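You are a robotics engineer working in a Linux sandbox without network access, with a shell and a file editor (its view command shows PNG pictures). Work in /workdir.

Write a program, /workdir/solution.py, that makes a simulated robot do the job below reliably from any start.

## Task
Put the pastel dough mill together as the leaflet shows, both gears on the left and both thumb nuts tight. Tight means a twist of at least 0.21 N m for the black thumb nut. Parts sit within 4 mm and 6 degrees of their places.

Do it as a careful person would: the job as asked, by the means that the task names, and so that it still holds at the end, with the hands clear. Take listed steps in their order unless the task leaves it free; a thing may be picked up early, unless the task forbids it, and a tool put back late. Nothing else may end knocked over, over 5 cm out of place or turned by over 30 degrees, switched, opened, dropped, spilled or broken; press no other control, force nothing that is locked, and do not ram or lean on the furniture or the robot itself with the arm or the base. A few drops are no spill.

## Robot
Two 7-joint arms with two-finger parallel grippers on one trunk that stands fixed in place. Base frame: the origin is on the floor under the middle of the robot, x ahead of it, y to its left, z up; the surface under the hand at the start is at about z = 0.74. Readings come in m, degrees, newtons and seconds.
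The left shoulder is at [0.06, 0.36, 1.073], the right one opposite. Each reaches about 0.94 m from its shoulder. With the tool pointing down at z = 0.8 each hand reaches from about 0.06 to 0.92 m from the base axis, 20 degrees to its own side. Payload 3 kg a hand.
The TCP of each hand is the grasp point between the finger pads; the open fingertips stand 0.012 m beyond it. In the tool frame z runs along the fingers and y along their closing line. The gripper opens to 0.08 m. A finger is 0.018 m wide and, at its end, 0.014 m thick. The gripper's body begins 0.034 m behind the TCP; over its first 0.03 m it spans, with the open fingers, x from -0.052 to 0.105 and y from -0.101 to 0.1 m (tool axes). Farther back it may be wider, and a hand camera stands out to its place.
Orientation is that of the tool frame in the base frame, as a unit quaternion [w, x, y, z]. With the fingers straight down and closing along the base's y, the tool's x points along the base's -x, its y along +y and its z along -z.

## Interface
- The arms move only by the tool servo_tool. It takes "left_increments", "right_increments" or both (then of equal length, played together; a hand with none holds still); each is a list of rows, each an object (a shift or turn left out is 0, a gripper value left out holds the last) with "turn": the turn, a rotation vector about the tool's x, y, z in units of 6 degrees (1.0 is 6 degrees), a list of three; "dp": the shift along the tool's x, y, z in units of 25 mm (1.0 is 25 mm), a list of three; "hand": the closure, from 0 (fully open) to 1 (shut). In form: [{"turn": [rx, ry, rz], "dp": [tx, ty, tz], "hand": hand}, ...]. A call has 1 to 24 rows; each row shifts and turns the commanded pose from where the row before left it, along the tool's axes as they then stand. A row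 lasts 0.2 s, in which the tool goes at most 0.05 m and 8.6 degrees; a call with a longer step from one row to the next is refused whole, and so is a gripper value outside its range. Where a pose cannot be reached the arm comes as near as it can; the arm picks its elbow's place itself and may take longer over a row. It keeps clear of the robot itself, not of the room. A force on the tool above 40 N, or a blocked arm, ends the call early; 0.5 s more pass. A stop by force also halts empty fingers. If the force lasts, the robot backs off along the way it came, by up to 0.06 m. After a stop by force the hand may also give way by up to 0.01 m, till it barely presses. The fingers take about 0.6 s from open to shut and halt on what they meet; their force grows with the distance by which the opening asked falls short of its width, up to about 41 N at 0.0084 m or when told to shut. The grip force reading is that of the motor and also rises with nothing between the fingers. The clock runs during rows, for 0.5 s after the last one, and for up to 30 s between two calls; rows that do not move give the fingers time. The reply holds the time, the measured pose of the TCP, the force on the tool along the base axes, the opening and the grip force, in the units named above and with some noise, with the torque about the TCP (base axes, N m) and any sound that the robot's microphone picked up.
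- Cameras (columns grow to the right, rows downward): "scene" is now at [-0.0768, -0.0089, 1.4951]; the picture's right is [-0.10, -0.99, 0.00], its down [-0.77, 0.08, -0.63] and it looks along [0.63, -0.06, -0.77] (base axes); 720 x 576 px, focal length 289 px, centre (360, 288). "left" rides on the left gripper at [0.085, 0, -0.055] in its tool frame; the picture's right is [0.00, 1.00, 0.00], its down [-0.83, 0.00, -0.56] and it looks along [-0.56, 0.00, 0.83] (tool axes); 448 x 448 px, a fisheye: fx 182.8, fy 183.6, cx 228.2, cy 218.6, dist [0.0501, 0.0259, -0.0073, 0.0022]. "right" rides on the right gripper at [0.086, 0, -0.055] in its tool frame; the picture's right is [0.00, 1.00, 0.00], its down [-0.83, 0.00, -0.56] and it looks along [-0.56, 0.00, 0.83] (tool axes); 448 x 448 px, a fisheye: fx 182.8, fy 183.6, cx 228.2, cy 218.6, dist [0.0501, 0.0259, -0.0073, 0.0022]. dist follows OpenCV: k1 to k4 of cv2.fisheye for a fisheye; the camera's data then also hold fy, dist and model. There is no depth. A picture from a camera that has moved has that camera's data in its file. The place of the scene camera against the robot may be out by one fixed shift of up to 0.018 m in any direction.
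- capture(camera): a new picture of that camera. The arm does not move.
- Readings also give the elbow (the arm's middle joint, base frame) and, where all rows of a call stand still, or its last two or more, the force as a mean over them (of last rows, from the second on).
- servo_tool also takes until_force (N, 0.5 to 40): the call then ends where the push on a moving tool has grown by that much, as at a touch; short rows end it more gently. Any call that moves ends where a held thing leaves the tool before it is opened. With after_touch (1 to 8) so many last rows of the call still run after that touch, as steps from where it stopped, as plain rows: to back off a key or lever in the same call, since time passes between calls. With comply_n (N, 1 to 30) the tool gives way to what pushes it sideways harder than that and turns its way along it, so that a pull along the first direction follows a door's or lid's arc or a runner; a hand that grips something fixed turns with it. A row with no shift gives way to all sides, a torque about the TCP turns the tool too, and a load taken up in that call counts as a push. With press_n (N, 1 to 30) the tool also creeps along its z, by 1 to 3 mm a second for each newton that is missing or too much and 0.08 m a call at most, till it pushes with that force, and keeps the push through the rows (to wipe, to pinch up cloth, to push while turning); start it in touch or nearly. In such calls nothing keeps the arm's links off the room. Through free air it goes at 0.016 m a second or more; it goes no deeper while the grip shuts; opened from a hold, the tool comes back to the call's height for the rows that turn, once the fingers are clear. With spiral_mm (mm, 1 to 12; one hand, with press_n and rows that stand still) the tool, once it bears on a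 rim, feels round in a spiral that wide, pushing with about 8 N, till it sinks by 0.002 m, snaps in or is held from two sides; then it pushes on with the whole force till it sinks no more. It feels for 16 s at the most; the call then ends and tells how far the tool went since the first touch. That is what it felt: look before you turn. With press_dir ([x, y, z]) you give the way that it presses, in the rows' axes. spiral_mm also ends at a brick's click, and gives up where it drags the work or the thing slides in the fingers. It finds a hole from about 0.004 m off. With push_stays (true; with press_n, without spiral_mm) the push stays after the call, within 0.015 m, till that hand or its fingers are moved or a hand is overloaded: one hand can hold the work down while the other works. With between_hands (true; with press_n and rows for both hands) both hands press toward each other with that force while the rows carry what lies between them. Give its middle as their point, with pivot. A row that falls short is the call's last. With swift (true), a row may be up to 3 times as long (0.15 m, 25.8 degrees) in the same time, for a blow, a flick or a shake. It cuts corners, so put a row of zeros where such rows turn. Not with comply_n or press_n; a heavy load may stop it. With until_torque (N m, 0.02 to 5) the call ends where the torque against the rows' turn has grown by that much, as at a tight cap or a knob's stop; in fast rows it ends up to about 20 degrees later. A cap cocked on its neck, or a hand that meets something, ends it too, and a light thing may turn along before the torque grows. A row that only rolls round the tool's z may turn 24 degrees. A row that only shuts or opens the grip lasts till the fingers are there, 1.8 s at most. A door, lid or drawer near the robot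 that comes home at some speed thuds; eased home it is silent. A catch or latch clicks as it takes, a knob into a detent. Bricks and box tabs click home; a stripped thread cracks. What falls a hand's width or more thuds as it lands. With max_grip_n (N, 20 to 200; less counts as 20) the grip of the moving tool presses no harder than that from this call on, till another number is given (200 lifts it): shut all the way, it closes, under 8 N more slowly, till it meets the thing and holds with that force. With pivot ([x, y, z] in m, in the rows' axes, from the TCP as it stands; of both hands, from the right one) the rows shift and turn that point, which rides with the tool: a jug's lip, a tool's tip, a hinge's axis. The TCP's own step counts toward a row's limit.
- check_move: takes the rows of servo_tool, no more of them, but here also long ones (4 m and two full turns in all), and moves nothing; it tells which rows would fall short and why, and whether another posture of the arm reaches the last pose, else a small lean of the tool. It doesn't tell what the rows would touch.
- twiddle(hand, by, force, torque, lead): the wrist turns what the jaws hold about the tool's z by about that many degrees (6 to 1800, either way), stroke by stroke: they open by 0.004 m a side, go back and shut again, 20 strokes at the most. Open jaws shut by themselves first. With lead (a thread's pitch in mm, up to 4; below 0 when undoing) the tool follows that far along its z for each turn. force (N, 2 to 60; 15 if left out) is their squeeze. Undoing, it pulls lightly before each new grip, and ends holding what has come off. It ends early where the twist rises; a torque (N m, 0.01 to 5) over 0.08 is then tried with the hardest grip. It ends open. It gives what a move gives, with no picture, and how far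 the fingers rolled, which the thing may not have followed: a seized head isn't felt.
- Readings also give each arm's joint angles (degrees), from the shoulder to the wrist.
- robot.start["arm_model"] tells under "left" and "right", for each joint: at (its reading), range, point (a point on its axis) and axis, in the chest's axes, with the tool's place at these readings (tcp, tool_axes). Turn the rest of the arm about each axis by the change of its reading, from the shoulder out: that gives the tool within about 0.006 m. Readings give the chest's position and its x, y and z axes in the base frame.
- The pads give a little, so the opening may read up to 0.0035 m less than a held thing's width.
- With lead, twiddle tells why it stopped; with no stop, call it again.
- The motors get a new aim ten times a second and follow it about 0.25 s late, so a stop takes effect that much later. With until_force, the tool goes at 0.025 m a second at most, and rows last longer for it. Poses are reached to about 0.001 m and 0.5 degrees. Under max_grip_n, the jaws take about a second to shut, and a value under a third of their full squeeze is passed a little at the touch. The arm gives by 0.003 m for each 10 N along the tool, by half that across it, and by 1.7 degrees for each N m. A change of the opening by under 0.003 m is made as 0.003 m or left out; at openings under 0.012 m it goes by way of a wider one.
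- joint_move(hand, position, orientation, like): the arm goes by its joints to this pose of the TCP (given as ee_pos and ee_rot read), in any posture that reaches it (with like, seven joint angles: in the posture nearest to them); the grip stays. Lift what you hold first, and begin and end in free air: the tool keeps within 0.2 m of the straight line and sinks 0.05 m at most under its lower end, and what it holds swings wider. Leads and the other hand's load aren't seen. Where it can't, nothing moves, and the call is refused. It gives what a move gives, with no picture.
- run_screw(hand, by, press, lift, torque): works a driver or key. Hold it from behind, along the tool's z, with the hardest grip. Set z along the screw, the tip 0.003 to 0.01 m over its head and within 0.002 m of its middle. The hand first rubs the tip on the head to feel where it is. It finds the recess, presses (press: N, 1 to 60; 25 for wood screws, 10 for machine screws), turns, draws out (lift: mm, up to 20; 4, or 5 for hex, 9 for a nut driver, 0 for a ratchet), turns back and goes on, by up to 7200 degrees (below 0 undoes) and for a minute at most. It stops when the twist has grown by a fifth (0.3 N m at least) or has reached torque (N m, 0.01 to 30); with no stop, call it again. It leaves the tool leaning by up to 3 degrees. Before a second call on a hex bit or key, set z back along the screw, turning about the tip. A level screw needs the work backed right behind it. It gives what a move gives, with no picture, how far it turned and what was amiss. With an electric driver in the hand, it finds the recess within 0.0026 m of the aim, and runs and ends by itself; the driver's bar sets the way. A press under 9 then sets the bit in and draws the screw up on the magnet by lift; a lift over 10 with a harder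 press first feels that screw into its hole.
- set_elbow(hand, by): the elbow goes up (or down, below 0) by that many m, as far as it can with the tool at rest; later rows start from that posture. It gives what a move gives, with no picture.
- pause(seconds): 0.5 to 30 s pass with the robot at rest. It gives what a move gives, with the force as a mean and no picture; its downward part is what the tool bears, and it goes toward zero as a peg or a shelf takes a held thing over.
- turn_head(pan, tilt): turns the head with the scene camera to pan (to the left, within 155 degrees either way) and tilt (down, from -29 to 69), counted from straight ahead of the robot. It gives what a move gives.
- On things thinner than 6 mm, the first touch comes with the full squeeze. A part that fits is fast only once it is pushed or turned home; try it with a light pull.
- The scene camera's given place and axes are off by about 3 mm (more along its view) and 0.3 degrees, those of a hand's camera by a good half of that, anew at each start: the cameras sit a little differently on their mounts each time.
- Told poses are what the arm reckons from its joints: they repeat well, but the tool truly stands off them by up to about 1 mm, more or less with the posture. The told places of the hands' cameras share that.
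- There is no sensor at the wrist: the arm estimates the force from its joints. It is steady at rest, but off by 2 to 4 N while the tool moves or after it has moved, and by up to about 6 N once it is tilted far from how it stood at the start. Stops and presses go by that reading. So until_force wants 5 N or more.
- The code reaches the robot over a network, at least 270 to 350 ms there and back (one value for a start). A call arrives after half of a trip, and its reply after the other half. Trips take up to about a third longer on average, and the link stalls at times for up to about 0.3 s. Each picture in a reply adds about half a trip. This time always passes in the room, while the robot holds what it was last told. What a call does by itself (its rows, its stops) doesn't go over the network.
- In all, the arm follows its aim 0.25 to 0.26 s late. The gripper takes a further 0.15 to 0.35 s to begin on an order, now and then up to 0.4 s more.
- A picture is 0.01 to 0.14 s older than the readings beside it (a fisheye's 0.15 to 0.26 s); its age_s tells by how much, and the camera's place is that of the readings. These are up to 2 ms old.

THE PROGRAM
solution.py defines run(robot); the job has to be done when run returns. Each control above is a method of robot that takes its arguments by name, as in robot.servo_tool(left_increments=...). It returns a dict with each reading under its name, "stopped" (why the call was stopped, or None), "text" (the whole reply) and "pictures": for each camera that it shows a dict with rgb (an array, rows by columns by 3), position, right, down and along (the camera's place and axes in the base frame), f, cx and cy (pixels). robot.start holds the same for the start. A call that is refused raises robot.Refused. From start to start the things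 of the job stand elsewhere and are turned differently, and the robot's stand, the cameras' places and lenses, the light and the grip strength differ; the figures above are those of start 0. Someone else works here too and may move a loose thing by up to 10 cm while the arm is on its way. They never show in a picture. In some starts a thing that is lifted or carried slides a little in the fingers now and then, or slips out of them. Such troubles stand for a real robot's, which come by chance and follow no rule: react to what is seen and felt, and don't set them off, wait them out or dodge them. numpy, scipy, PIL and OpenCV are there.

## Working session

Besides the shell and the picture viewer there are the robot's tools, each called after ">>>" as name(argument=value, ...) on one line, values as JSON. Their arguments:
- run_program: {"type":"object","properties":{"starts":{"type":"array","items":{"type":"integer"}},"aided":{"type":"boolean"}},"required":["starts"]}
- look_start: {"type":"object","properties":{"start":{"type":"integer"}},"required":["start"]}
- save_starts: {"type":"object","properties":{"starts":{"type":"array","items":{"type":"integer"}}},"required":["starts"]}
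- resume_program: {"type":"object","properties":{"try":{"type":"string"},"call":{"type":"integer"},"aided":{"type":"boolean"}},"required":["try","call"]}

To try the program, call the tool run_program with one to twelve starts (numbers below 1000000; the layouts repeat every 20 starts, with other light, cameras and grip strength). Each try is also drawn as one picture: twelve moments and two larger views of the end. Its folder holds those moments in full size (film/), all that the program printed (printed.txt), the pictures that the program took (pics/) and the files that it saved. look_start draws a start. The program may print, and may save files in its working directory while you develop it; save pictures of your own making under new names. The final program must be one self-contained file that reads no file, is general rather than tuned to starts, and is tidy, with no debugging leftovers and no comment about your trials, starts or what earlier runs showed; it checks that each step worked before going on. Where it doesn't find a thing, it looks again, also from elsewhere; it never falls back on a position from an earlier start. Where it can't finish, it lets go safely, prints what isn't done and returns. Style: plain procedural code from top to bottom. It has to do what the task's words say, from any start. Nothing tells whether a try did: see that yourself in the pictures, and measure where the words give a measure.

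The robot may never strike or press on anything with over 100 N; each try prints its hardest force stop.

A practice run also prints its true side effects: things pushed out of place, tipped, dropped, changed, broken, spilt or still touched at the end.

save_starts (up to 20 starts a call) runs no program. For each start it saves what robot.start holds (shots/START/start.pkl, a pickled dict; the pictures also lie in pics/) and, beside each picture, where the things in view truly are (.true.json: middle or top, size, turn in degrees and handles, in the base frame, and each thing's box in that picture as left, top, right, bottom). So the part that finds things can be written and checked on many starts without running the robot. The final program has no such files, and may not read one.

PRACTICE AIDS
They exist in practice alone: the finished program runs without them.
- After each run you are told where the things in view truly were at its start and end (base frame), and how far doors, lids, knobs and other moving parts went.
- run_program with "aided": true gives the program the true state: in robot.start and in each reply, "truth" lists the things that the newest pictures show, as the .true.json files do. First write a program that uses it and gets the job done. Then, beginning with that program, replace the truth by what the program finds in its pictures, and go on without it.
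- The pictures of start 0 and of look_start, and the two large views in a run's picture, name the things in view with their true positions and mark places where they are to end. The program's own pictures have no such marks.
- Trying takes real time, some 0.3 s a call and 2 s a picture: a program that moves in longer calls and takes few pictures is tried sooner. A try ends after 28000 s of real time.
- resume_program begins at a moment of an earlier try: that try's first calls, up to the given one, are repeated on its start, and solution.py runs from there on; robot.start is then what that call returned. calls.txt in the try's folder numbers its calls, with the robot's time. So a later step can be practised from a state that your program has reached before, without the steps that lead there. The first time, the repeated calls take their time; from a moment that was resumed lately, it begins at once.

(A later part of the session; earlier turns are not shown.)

```bash
cd /workdir && cat src/g_grasps.py
```

```text
# ---------------------------------------------------------------- choosing a grasp

# For each part: its width in the fingers, heights of the grasp over its foot, shifts toward the hand's camera.
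FITTING_HOLDS = {
    'flour pan': (56, (20,), (14, 20, 26)),
    'bottom bearing': (21, (19,), (0,)),
    'spacer block': (21, (37,), (0,)),
    'top bearing': (14, (38, 40.5), (0,)),
    'plain roller': (40, (0, 4), range(-26, 51, 8)),
    'hand wheel roller': (40, (0, 4), range(-26, 51, 8)),
    'top plate': (58, (5, 14), (0, -10, 10, -20, 20)),
    'thumb nut': (31, (23,), (0,)),
}
PUSH = 70


def suits(kind, grasp, width):
    """Whether the hand, at this pose in a part's frame, meets the part with its pads alone."""
    points = carry(inv(grasp), cloud(kind, 2.0))
    return not inside(PALM + WRIST, points - 3 * Z).any() and not inside(fingers(width + 2), points - 1.5 * Z).any()


@lru_cache(None)
def fitting_holds(kind):
    """Grasps from above with which a part can go into the frame: (cost, tool pose in the part's frame, width)."""
    width, heights, shifts = FITTING_HOLDS[kind]
    leans = (0,) if kind == 'thumb nut' else (0, -8, 8, -16, 16, -24, 24)
    yaws = range(0, 360, 30 if kind == 'top bearing' else 180)
    holds = [(abs(lean) / 8 + abs(x) / 20 + (z - heights[0]) / 6 + (yaw % 180 > 0),
              shift(z=z) @ turn(yaw * Z) @ DOWN @ shift(x) @ turn(lean * Y), width)
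             for z, x, lean, yaw in product(heights, shifts, leans, yaws)]
    return [hold for hold in holds if suits(kind, *hold[1:])]


def pinches(kind):
    """Where the fingers can close on a part: (cost, a pose in the part's frame with y along their line, width)."""
    half = middle(kind)[2]
    centre = shift(z={'top bearing': 11, 'thumb nut': 18.5}.get(kind, half))
    width = 21 if kind in BLOCKS else FITTING_HOLDS[kind][0]
    reach = 80 if kind == 'top plate' else 40 * (extent(kind) > 100)
    found = [(abs(x) / 20, shift(x) @ centre, width) for x in range(-reach, reach + 1, 20)]
    if extent(kind) < 100:
        found.append((1, shift(z=half) @ turn(90 * X), 2 * half))
    if kind in BLOCKS:
        found.append((1, centre @ turn(90 * Z), 36))
    if kind == 'top bearing':
        found += [(2, shift(z=34) @ turn(yaw * Z), 14) for yaw in range(0, 180, 30)]
    for x, s in product((0, -20, 20), (-1, 1)) if kind == 'flour pan' else ():
        found += [(2 + abs(x) / 20, shift(x, 26 * s, 11) @ turn(90 * X), 22), (5, shift(x, 26.5 * s, 18), 2)]
    return found


@lru_cache(None)
def moving_holds(kind):
    """Grasps from all sides, for standing a part up or for taking it to a better place."""
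    leans = range(-32, 33, 8) if kind in ROLLERS + ('top plate',) else range(0, 360, 8)
    holds = []
    for (cost, pinch, width), flip, lean, back in product(pinches(kind), (0, 180), leans, (0, 4, 8, 11)):
        grasp = pinch @ turn(flip * Z) @ DOWN @ turn(lean * Y) @ shift(z=-back)
        for cost_down, _, _ in ways_down(kind, inv(grasp))[:1] if suits(kind, grasp, width) else ():
            holds.append((cost + cost_down + back / 8, grasp, width))
    return holds


def stances(part):
    """Poses that all describe the part as it lies, each with a cost."""
    T = part.pose
    if part.kind in ROLLERS:
        level = T @ turn(-np.degrees(np.arctan2(T[2, 1], T[2, 2])) * X)
        return [(abs(roll) / 12, level @ turn(roll * X)) for roll in (0, -8, 8, -16, 16, -24, 24)]
    if nut_on_its_side(part):
        T = T @ turn(np.degrees(np.arctan2(T[2, 1], T[2, 0])) * Z)
        return [(0, T), (0, T @ turn(180 * Z))]
    return [(0, T @ A) for A in alike(part.kind)]


def way_in(T):
    """The way back from a grasp: as nearly straight up as the fingers allow."""
    way = Z - T[2, 1] * T[:3, 1]
    return way / norm(way)


def passes(kind, pose, T, width):
    """Whether the open hand gets past the part itself on its way to a grasp."""
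    return all(suits(kind, inv(pose) @ shift(*back * way_in(T)) @ T, width - 6) for back in (0, 12, 24, 36))


def bites(kind, grasp, width):
    """Whether the hand, at this pose in a part's frame, gets the whole width of the part between its pads."""
    x, y, z = carry(inv(grasp), cloud(kind, 2.0)).T
    between = y[(np.abs(x) < 9) & (z < 9)]
    return len(between) > 0 and np.ptp(between) > width - 4


def can_grasp(heights, plan, T):
    """Whether the hand has room to come down open to the pose T, and to shut there."""
    stages = [(0, plan.opening), (20, plan.opening), (50, plan.opening), (0, plan.width)]
    return all(headroom(heights, arm_points(plan.hand, shift(*back * way_in(T)) @ T, width)) > 1.2
               for back, width in stages)


def drop_at(heights, hand, T, width):
    """How far above the pose T the hand has to let go."""
    return max(0, 2 - headroom(heights, arm_points(hand, T, width + 8)))


def ways_down(kind, grip):
    """The ways to let go of a part so held: (cost, its pose in the fingers, its pose at rest). Upright costs least.
    The flat pan falls onto its foot from a steep slant. Where the fingertips stand out below, it has to fall a bit."""
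    found, points = [], cloud(kind, 4.0)
    turns = alike(kind)[::6] if kind == 'thumb nut' else alike(kind)
    for lying, A in product(ways_to_lie(kind, True), turns):
        at_rest = shift(*-carry(lying @ A, middle(kind))[:2]) @ lying @ A
        tips = [tip * (at_rest @ inv(grip))[:3, 1] for tip in (0, -6, 6, -12, 12)]
        if kind == 'flour pan' and lying[2, 2] == 1:
            tips += [tip * axis for tip, axis in product((-30, 30, -45, 45, -60, 60), (X, Y))]
        for tip in tips:
            pose = turn(tip) @ at_rest
            if (pose @ inv(grip))[2, 2] < -0.55:
                edge = points[carry(pose, points)[:, 2].argmin()]
                pose = resting(kind, shift(*carry(at_rest, edge) - carry(pose, edge)) @ pose)
                T = pose @ inv(grip)
                lowest = carry(T, hand_points(50))[:, 2].min()
                fall = 0 if lowest > 1 else 3.5 - lowest
                cost = 10 * (1 - lying[2, 2]) + min(norm(tip) / 6, 2 + norm(tip) / 60) + 6 * max(0.8 + T[2, 2], 0)
                if fall < 14:
                    found.append((cost + (fall and 25 + fall), shift(z=fall) @ pose, at_rest))
    return sorted(found, key=lambda way: way[0])


def grasps(part, holds, skew=0, aside=0, most_strain=MOST_STRAIN):
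    """The grasps among holds that an arm could make on the part as it lies. Where the hand has missed twice, it goes
    no more. With skew or aside, the fingers come down more nearly level, that many degrees off square and that many
    mm off the middle, and pull the part straight as they shut."""
    found, places = [], {hand: tool(hand)[:2, 3] for hand in SIDE}
    for (stance_cost, pose), (hold_cost, hold, width) in product(stances(part), holds):
        T = pose @ hold
        if T[2, 2] > -0.55:
            continue
        if skew or aside:
            roll = np.clip(np.degrees(np.arctan2(T[2, 1], -T[2, 2])), -10, 10)
            T = spun(T @ turn(roll * X), T[:3, 3], skew) @ shift(y=aside)
        misses = sum(norm(B[:3, 3] - T[:3, 3]) < 8 and abs(B[:3, 1] @ T[:3, 1]) > 0.97 for B in S.misses)
        for hand in SIDE if abs(T[2, 1]) < 0.6 else ():
            effort = strain(hand, T) + 2.5 * misses ** 2
            if effort < most_strain:
                cost = hold_cost + stance_cost + effort + norm(places[hand] - T[:2, 3]) / 1500 + 3 * (1 + T[2, 2])
                found.append(SimpleNamespace(cost=cost, hand=hand, pose=pose, hold=hold, grasp=inv(pose) @ T, then=[],
                                             width=width, span=width + 2 * abs(aside) + abs(skew) / 4))
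    return found


def with_room(part, plans, others):
    """The cheapest of these plans that leave the hand room between the part and the other things."""
    tight, wide = (height_map(others, margin) for margin in (3, 9))
    roomy = []
    for plan in sorted(plans, key=lambda plan: plan.cost):
        T = plan.pose @ plan.grasp
        if len(roomy) == 60 or not bites(part.kind, plan.grasp, plan.width):
            continue
        for heights, play, cost in ((wide, 10, 0), (tight, 8, 1.5), (tight, 4, 3)):
            plan.opening = min(80, plan.span + 2 * play)
            if can_grasp(heights, plan, T) and passes(part.kind, plan.pose, T, plan.opening):
                plan.cost += cost
                roomy.append(plan)
                break
    return sorted(roomy, key=lambda plan: plan.cost)[:20]


def first_in_reach(plans):
    """The first of these plans that the arm can carry out."""
    for plan in plans:
        T = plan.pose @ plan.grasp
        park(OTHER[plan.hand])
        if within_reach(plan.hand, [shift(z=150) @ T, T, shift(z=150) @ T] + plan.then):
            return plan
    return None


def fitting_plans(part, step, removed=None):
    """The grasps with which the part could go straight to its seat, as things lie or with one of them removed."""
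    others = without(without(S.things, part), removed)
    tight, wide = (height_map(others, margin) for margin in (2, 6))
    drops, plans = {}, []
    for plan in grasps(part, fitting_holds(part.kind)):
        T, key = S.frame.pose @ step.seat @ shift(z=step.thread) @ plan.hold, (plan.hand, id(plan.hold))
        if key not in drops:
            drops[key] = [drop_at(heights, plan.hand, T, plan.width) for heights in (tight, wide)]
        drop, wary_drop = drops[key]
        effort = max(strain(plan.hand, T @ turn(roll * Z)) for roll in {0, FIRST_TURN * bool(step.thread)})
        if drop < step.slack - 1 and effort < MOST_STRAIN:
            plan.cost += effort + 2 * (wary_drop > step.slack)
            plan.then = [shift(z=max(drop, 190 - T[2, 3])) @ T, shift(z=drop) @ T]
            plans.append(plan)
    return with_room(part, plans, others)


def plan_moving(part):
    """A grasp with which the part can be set down elsewhere, as nearly upright as may be."""
    skews = (0, 12, -12) if extent(part.kind) > 100 else (0, 12, -12, 24, -24)
    offsets = [(skew, 0) for skew in skews] + list(product((0, 8, -8), (4, -4, 8, -8)))
    for most_strain, (skew, aside) in product((MOST_STRAIN, UTMOST_STRAIN), offsets):
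        plans = grasps(part, moving_holds(part.kind), skew, aside, most_strain)
        plan = first_in_reach(with_room(part, plans, without(S.things, part)))
        if plan:
            return plan
    return None


def plan_pushing(part):
    """A hand and its path, on which the shut fingers push a part over the table toward open room."""
    under, heights, room = (height_map(without(S.things, part), margin) for margin in (0, 3, 120))
    points, centre = carry(part.pose, cloud(part.kind, 4.0)), carry(part.pose, middle(part.kind))
    spots = grid((550, 0), (200, 450), 20)
    spots = spots[on_table(spots, 80) & (room[map_cells(spots)] < 47)]
    lanes = [shift(*centre[:2]) @ turn(yaw * Z) for yaw in range(0, 360, 6)]
    lanes = [lane for lane in lanes if len(spots) and centre[2] < 35 and all(
        headroom(under, points + k * lane[:3, 0]) > headroom(under, points) - 3 for k in range(10, PUSH + 1, 10))]
    found = []
    for lane, hand, roll, lean in product(lanes, SIDE, range(0, 360, 90), (0, -20, 20)):
        along, across, up = carry(inv(lane), points).T
        rear = along[np.abs(across) < 14].min()
        level = max(up[(np.abs(across) < 14) & (along < rear + 6)].min(), 2)
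        start = lane @ shift(rear - 24, 0, level + 14) @ turn(roll * Z) @ DOWN @ turn(lean * Y)
        path = [shift(*k * lane[:3, 0]) @ start for k in np.linspace(0, PUSH + 12, 5)]
        effort = strain(hand, start)
        if effort < MOST_STRAIN and all(headroom(heights, arm_points(hand, T, 0)) > 1 for T in path):
            found.append((norm(spots - carry(lane, PUSH * X)).min() / 20 + effort + abs(lean) / 20, hand, path))
    for _, hand, path in sorted(found, key=lambda option: option[0])[:12]:
        park(OTHER[hand])
        if within_reach(hand, [shift(z=150) @ path[0], path[0], path[-1]]):
            return hand, path
    return None, None
```

```bash
cd /workdir && cat src/h_handling.py src/i_job.py
```

```text
# ---------------------------------------------------------------- handling the parts

PROBES = [(0, 0), (0, 0), (1.2, 0), (-1.2, 0), (0, 1), (0, -1), (2.4, 0), (-2.4, 0),
          (1.2, 1.2), (-1.2, -1.2), (1.2, -1.2), (-1.2, 1.2), (3.6, 0), (-3.6, 0)]


def pick_up(part, plan):
    """Looks at the part from its side and again just before the hand goes down, and takes it."""
    hand, part.pose = plan.hand, plan.pose
    T = part.pose @ plan.grasp
    views = [look_from(hand, T @ turn(np.copysign(90, polar(hand, T)[2]) * Z))]
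    set_opening(hand, plan.opening)
    views.append(look_from(hand, shift(*80 * way_in(T)) @ T))
    if not recheck(views, part):
        raise Setback('not everything lies where it was seen')
    T = part.pose @ plan.grasp
    S.misses.append(T)
    if not can_grasp(height_map(without(S.things, part), 2), plan, T):
        raise Setback('the hand has no room at the %s' % part.kind)
    for back, stride in ((50, 5), (12, 5), (4, 4), (0, 2)):
        if not ease(hand, shift(*back * way_in(T)) @ T, stride):
            lose(part)
            raise Setback('the hand touched something on its way to the %s' % part.kind)
    shut = set_opening(hand, 0)
    views = among([look(hand)], without(S.things, part))
    T = views[0]['tool']
    squared = part.pose @ plan.grasp @ inv(plan.hold)
    centred = T @ shift(y=-(inv(T) @ squared @ plan.hold)[1, 3]) @ inv(T) @ squared
    pose = fit(part.kind, centred, views, (0.01, 0.5, 1, 0.01, 0.01, 3), about=T)
    if not shut or abs(opening(hand) - plan.width) > 4 or grade(part.kind, pose, views) < 0.25 - allowance(part):
        lose(part)
        raise Setback('the fingers did not get the %s as planned' % part.kind)
    S.misses.pop()
    part.hand, part.width, part.grip = hand, opening(hand), inv(T) @ pose
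    S.things, S.held = without(S.things, part), part


def check_grip(view):
    """Brings the grip up to date where the held part has slid down or turned between the pads."""
    part, views, T = S.held, among([view], S.things), view['tool']
    about = T @ turn(np.degrees(np.arctan2(-T[2, 0], -T[2, 2])) * Y)
    by_stem = part.kind == 'top bearing' and part.width < 17
    slid = sweep(part.kind, T @ part.grip, views, (0, 0, 7, 0, 0, 21 * by_stem), about)
    slid = fit(part.kind, slid, views, (0.01, 0.3, 3, 0.01, 0.01, 5 if by_stem else 1), about=about)
    turned = sweep(part.kind, slid, views, (7, 0, 7, 0, min(28, 2100 / extent(part.kind)), 0), about)
    turned = fit(part.kind, turned, views, (3, 0.3, 3, 0.1, 5, 1), about=about)
    scores = [grade(part.kind, pose, views) for pose in (T @ part.grip, slid, turned)]
    risen = slid[2, 3] > (T @ part.grip)[2, 3] + 0.5
    best = np.argmax(scores - np.array([0, 0.12 if risen else 0.03, 0.12]))
    part.grip = inv(T) @ (T @ part.grip, slid, turned)[best]
    if best == 2 and extent(part.kind) < 100:
        raise Setback('the %s has turned in the fingers' % part.kind)


def let_go(pose):
    """Opens the fingers a little; the part is then expected at this pose."""
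    part, S.held = S.held, None
    part.pose = pose
    S.things.append(part)
    set_opening(part.hand, part.width + 8)


def free_places(part, lying, cramped):
    """Places for the held part lying thus, the handiest first. Where the table is cramped, places nearer to its edge,
    nearer to other things and harder for the arm will do."""
    edge, spare, most_strain = (50, 10, MOST_STRAIN) if cramped else (50 + extent(part.kind) / 2, 30, 2)
    near, far, room = (height_map(S.things, margin) for margin in (8, spare, 135))
    hand, spots, options = part.hand, grid((600, 0), (400, 600), 20), []
    spots = spots[on_table(spots, edge) & (near[map_cells(spots)] == 0)]
    costs = 4.0 * (room[map_cells(spots)] > 0) + 4 * (room[map_cells(spots)] > 47)
    costs += np.abs(norm(spots[:, :2] - tool(hand)[:2, 3]) - 100) / 50
    costs += np.abs(norm(spots[:, :2] - (60, 360 * SIDE[hand])) - 560) / 70
    for k, yaw in product(np.argsort(costs)[:800 if cramped else 400], range(0, 360, 30)):
        place = shift(*spots[k]) @ turn(yaw * Z)
        pose = place @ lying
        T, points = pose @ inv(part.grip), carry(pose, cloud(part.kind, 4.0))
        if (len(options) < 80 and strain(hand, T) < most_strain and not far[map_cells(points)].any()
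                and on_table(points, 25).all() and headroom(near, arm_points(hand, T, part.width + 8)) > 0.5):
            askew = angle(pose[:3, 0], -Y) if part.kind in ROLLERS else abs(polar(hand, T)[2] + 45 * SIDE[hand])
            options.append((costs[k] + strain(hand, T) + askew / 22, place))
    return [place for _, place in sorted(options, key=lambda option: option[0])[:12]]


def set_aside():
    """Sets the held part down on a free spot, upright if it can, and turned so that it is easy to take again."""
    part, hand = S.held, S.held.hand
    for cramped, (_, lying, at_rest) in product((False, True), ways_down(part.kind, part.grip)[:4]):
        for place in free_places(part, lying, cramped):
            T = place @ lying @ inv(part.grip)
            if within_reach(hand, [shift(z=100) @ T, T]):
                travel(hand, T)
                if ease(hand, shift(z=5) @ T):
                    ease(hand, shift(z=-2) @ T, 1.5)
                return let_go(place @ at_rest)
    raise Setback('there is no free spot for the %s' % part.kind)


def aim_at_seat(step, views):
    """Takes a new view of the frame and the held part, and gives the pose of the seat as the camera sees it."""
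    part = S.held
    view = look(part.hand)
    check_grip(view)
    seated = [thing for thing in S.things if thing.seated]
    views += among([view], seated + [new_thing(part.kind, view['tool'] @ part.grip)])
    frame = fit('frame', S.frame.pose, views[-2:], (2, 2, 1, 0.1, 0.1, 0.5), about=S.frame.pose @ step.seat)
    return frame @ step.seat


def start_thread(hand):
    """Turns the held nut a little under a light push. Tells whether it then withstands a light pull."""
    height = tool(hand)[2, 3]
    call('servo_tool', **{hand + '_increments': [{'turn': [0, 0, FIRST_TURN / 36]}] * 6}, press_n=5)
    ease(hand, shift(z=7) @ tool(hand), 1)
    return tool(hand)[2, 3] < height + 2


def lower_into(step):
    """Lowers the held part into its seat, feeling for the way in if it meets a rim. Gives the pose of the seat."""
    part, hand, views = S.held, S.held.hand, []
    heights = height_map(S.things, 2)
    travel(hand, S.frame.pose @ step.seat @ inv(part.grip))
    for count, probe in enumerate([None] + PROBES):
        seat = aim_at_seat(step, views)
        goal = seat @ shift(z=step.thread) @ inv(part.grip)
        drop = drop_at(heights, hand, S.frame.pose @ step.seat @ inv(seat) @ goal, part.width)
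        askew = norm(part.grip[:2, 2]) > 0.06 or norm(part.grip[:2, 3]) > 2.5 or part.grip[2, 3] > 29
        if drop > step.slack or (askew and part.kind == 'thumb nut'):
            raise Setback('the %s has slid too far in the fingers' % part.kind)
        if probe is None:
            heights_over_seat = tool(hand)[2, 3] - goal[2, 3], step.entry + 10
            if not all(ease(hand, shift(z=height) @ goal) for height in heights_over_seat):
                raise Setback('the %s touched something above its seat' % part.kind)
            continue
        goal = shift(*seat[:3, :3] @ np.r_[probe, 0]) @ goal
        end = drop or -4
        stages = [(step.entry + 6, 5), (step.entry + 3, 3), (max(step.entry - 6, end), 1)]
        stages += [(end + 8, 5), (end, 2)] if step.entry - 6 > end else []
        all(ease(hand, shift(z=height) @ goal, stride) for height, stride in stages)
        down = tool(hand)[2, 3] - goal[2, 3] < step.slack + min(count / 4, 2)
        if down and (not step.thread or start_thread(hand)):
            return seat
        follow(hand, line(tool(hand), shift(z=goal[2, 3] + step.entry + 10 - tool(hand)[2, 3]) @ tool(hand), 6, 2))
    raise Setback('the %s does not go into its seat' % part.kind)


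def round_nut(hand, seat, roll):
    """The tool pose in which the fingers stand round a nut on its stud."""
    return from_polar(hand, *polar(hand, seat @ DOWN)[:2], roll, 164)


def nip_up(hand, seat):
    """Gives a nut a slow last turn, with a grip that slips before the thread is at risk. Tells the greatest twist
    that the nut bore over three readings on end."""
    roll = np.clip(polar(hand, tool(hand))[2], LAST_TURN - 100, 100)
    if not (ease(hand, round_nut(hand, seat, roll)) and set_opening(hand, 0, max_grip_n=NUT_GRIP)):
        raise Setback('the fingers did not get round the thumb nut')
    rows = {hand + '_increments': [{'turn': [0, 0, 0.25]}] * 2}
    twists = [call('servo_tool', **rows)[hand + '_wrist_torque'][2] for _ in range(LAST_TURN // 3)]
    set_opening(hand, 48, max_grip_n=200)
    unloaded = call('pause', seconds=0.5)[hand + '_wrist_torque'][2]
    return np.convolve(twists, np.ones(3) / 3, 'valid').max() - unloaded


def tighten(nut, seat):
    """Turns a nut down on its stud till it is tight, taking it afresh for each spell of turning."""
    hand = nut.hand
    if norm(tool(hand)[:3, 3] - seat[:3, 3]) > 45:
        look_from(hand, round_nut(hand, seat, 0))
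        set_opening(hand, 48)
        if not ease(hand, round_nut(hand, seat, 0)):
            raise Setback('the hand touched something on its way to the thumb nut')
    for _ in range(8):
        stopped = call('twiddle', hand=hand, by=1800, force=15, torque=STOP_TWIST, lead=NUT_PITCH)['stopped'] or ''
        ease(hand, round_nut(hand, seat, polar(hand, tool(hand))[2]))
        views = among([look(hand)], without(S.things, nut))
        pose = sweep(nut.kind, seat @ shift(z=3.5), views, (0, 0, 7, 0, 0, 0))
        nut.pose = fit(nut.kind, pose, views, (0.05, 0.05, 3, 0.1, 0.1, 0.1))
        if 'hold nothing' in stopped or grade(nut.kind, nut.pose, views) < 0.3:
            lose(nut)
            raise Setback('the thumb nut has left its stud')
        twist = nip_up(hand, seat) if 'torque asked for' in stopped else 0
        if twist >= TIGHT_TWIST:
            print('The thumb nut bears a twist of %.2f N m.' % twist)
            return
    raise Setback('the thumb nut does not come tight')


def check_seat(part, seat):
    """Looks at a part from all round to see that it sits in its seat."""
    views = among(look_round(part.hand, seat[:3, 3], 170), without(S.things, part))
    aside = sweep(part.kind, seat, views, (4, 0, 4, 0, 4, 0), seat @ shift(*middle(part.kind)))
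    poses = [fit(part.kind, pose, views, (3, 3, 3, 1, 1, 2)) for pose in (seat, aside)]
    scores = [grade(part.kind, pose, views) for pose in poses]
    part.pose = right_way_round(part, poses[int(scores[1] > scores[0] + 0.04)], views)
    if max(scores) < 0.45:
        lose(part)
        raise Setback('the %s is not in its seat' % part.kind)
    if apart(part.kind, part.pose, seat) > 4:
        raise Setback('the %s sits askew' % part.kind)
    part.pose, part.seated = seat, True


def push_clear(part):
    """Pushes a part that can't be grasped some way, gently and with shut fingers, if there is room for that."""
    hand, path = plan_pushing(part)
    if hand:
        travel(hand, path[0])
        set_opening(hand, 0)
        if ease(hand, shift(z=10) @ path[0]) and ease(hand, path[0], 2):
            ease(hand, path[-1], 3)
            part.pose = tool(hand) @ inv(path[0]) @ part.pose
            ease(hand, path[0])


def make_room(parts, step):
    """Sets one of these parts down in a better way, or else takes a loose thing out of the hand's way."""
    loose = [thing for thing in S.things if not thing.seated and thing.kind not in FIXTURES + (parts[0].kind,)]
    near = [thing for thing in loose if thing.moves < 3 and min(gap(thing, each) for each in parts + [S.frame]) < 90]
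    near.sort(key=lambda thing: (thing.moves, -carry(thing.pose, cloud(thing.kind, 4.0))[:, 2].max()))
    stuck = [part for part in parts if part.moves and not fitting_plans(part, step)]
    in_the_way = [thing for thing, part in product(near, stuck) if fitting_plans(part, step, thing)]
    for thing in sorted(in_the_way + parts + near, key=lambda thing: thing.moves // 4):
        plan = plan_moving(thing)
        if plan:
            thing.moves += 1
            pick_up(thing, plan)
            return set_aside()
    push_clear(parts[0])
    for part in parts:
        lose(part)
    raise Setback('no %s could be got hold of as it lay' % parts[0].kind)


def fit_part(step):
    """One go at a step. Tells whether it is done; if not, room has been made for the next go."""
    seat = S.frame.pose @ step.seat
    parts = all_of(step.kind)
    if not parts:
        raise Setback('no %s is to be seen' % step.kind)
    parts.sort(key=lambda part: norm((part.pose - seat)[:3, 3]))
    parts = [part for part in parts if norm((part.pose - seat)[:2, 3]) < 15] or parts
    for part in parts:
        fell_in = apart(part.kind, part.pose, seat @ shift(z=step.thread / 2)) < 4 + step.thread / 2
        if fell_in and part.kind != 'flour pan':
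            part.hand = nearer_hand(seat[:3, 3])
        else:
            plan = first_in_reach(fitting_plans(part, step))
            if not plan:
                continue
            pick_up(part, plan)
            seat = lower_into(step)
            let_go(seat @ shift(z=step.thread))
        if step.thread:
            tighten(part, seat)
        check_seat(part, S.frame.pose @ step.seat)
        return True
    make_room(parts, step)
    return False


def raise_hands():
    for hand in SIDE:
        if tool(hand)[2, 3] < 200:
            if S.shut.get(hand):
                set_opening(hand, opening(hand) + 8)
            follow(hand, line(tool(hand), shift(z=200 - tool(hand)[2, 3]) @ tool(hand), 20, 2))


def recover():
    """Frees the hands after a setback and finds out where things are."""
    part = S.held
    if part:
        set_aside()
        lose(part)
    raise_hands()
    for hand in SIDE:
        untwist(hand)
    take_stock()


# ---------------------------------------------------------------- the job

def step(kind, x, y, z, yaw, entry, slack, thread=0.0):
    """A part's seat in the frame, how high above it the way gets narrow, how high above it the part may be let go,
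    and how far it has to be screwed down."""
    return SimpleNamespace(kind=kind, seat=shift(x, y, z) @ turn(yaw * Z), entry=entry, slack=slack, thread=thread)


STEPS = [
    step('flour pan', 0, 0, 8, -90, 3, 2),
    step('bottom bearing', 0, 75, 40, 0, 88, 73),
    step('bottom bearing', 0, -75, 40, 0, 88, 73),
    step('hand wheel roller', 0, 0, 62, -90, 7, 4),
    step('spacer block', 0, 75, 62, 0, 66, 51),
    step('spacer block', 0, -75, 62, 0, 66, 51),
    step('plain roller', 0, 0, 104, -90, 7, 4),
    step('top bearing', 0, 75, 104, 0, 24, 9),
    step('top bearing', 0, -75, 104, 0, 24, 9),
    step('top plate', 0, 0, 128, -90, 19, 3),
    step('thumb nut', -22, 75, 136, 0, 0, 3.5, 7.5),
    step('thumb nut', 22, -75, 136, 0, 0, 3.5, 7.5),
]


def report(setback):
    print('At %.0f s, %s.' % (S.read['clock'], setback))


def do_step(step):
    """Has several goes at a step. Tells whether it is done."""
    shaken, S.barred, S.misses = bool(S.missing), [], []
    for _ in range(20):
        try:
            if shaken:
                recover()
            shaken = False
            if fit_part(step):
                return True
        except Setback as setback:
            report(setback)
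            shaken = True
    return False


def wind_up():
    """Sets down what is held, at worst on what lies under it, and takes both hands clear."""
    for attempt in range(4):
        try:
            if S.held and attempt < 2:
                set_aside()
            elif S.held:
                hand = S.held.hand
                ease(hand, resting(S.held.kind, tool(hand) @ S.held.grip) @ inv(S.held.grip), 3)
                let_go(tool(hand) @ S.held.grip)
            raise_hands()
            for hand in SIDE:
                park(hand)
            return
        except Setback as setback:
            report(setback)


def run(robot):
    S.robot, S.read, S.held = robot, dict(robot.start), None
    S.frame, S.things, S.missing = new_thing('frame'), [], [new_thing(kind) for kind in STOCK]
    S.rays, S.table_tone, S.shut, S.barred, S.misses = {}, {}, {}, [], []
    S.mount = {hand: inv(tool(hand)) @ told_pose(robot.start['pictures'][hand]) for hand in SIDE}
    to_do = list(STEPS)
    try:
        search(find_workplace())
        while to_do and do_step(to_do[0]):
            to_do.pop(0)
    except Setback as setback:
        report(setback)
    wind_up()
    print('Not done: ' + ', '.join(step.kind for step in to_do) if to_do else 'The mill is together.')
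```

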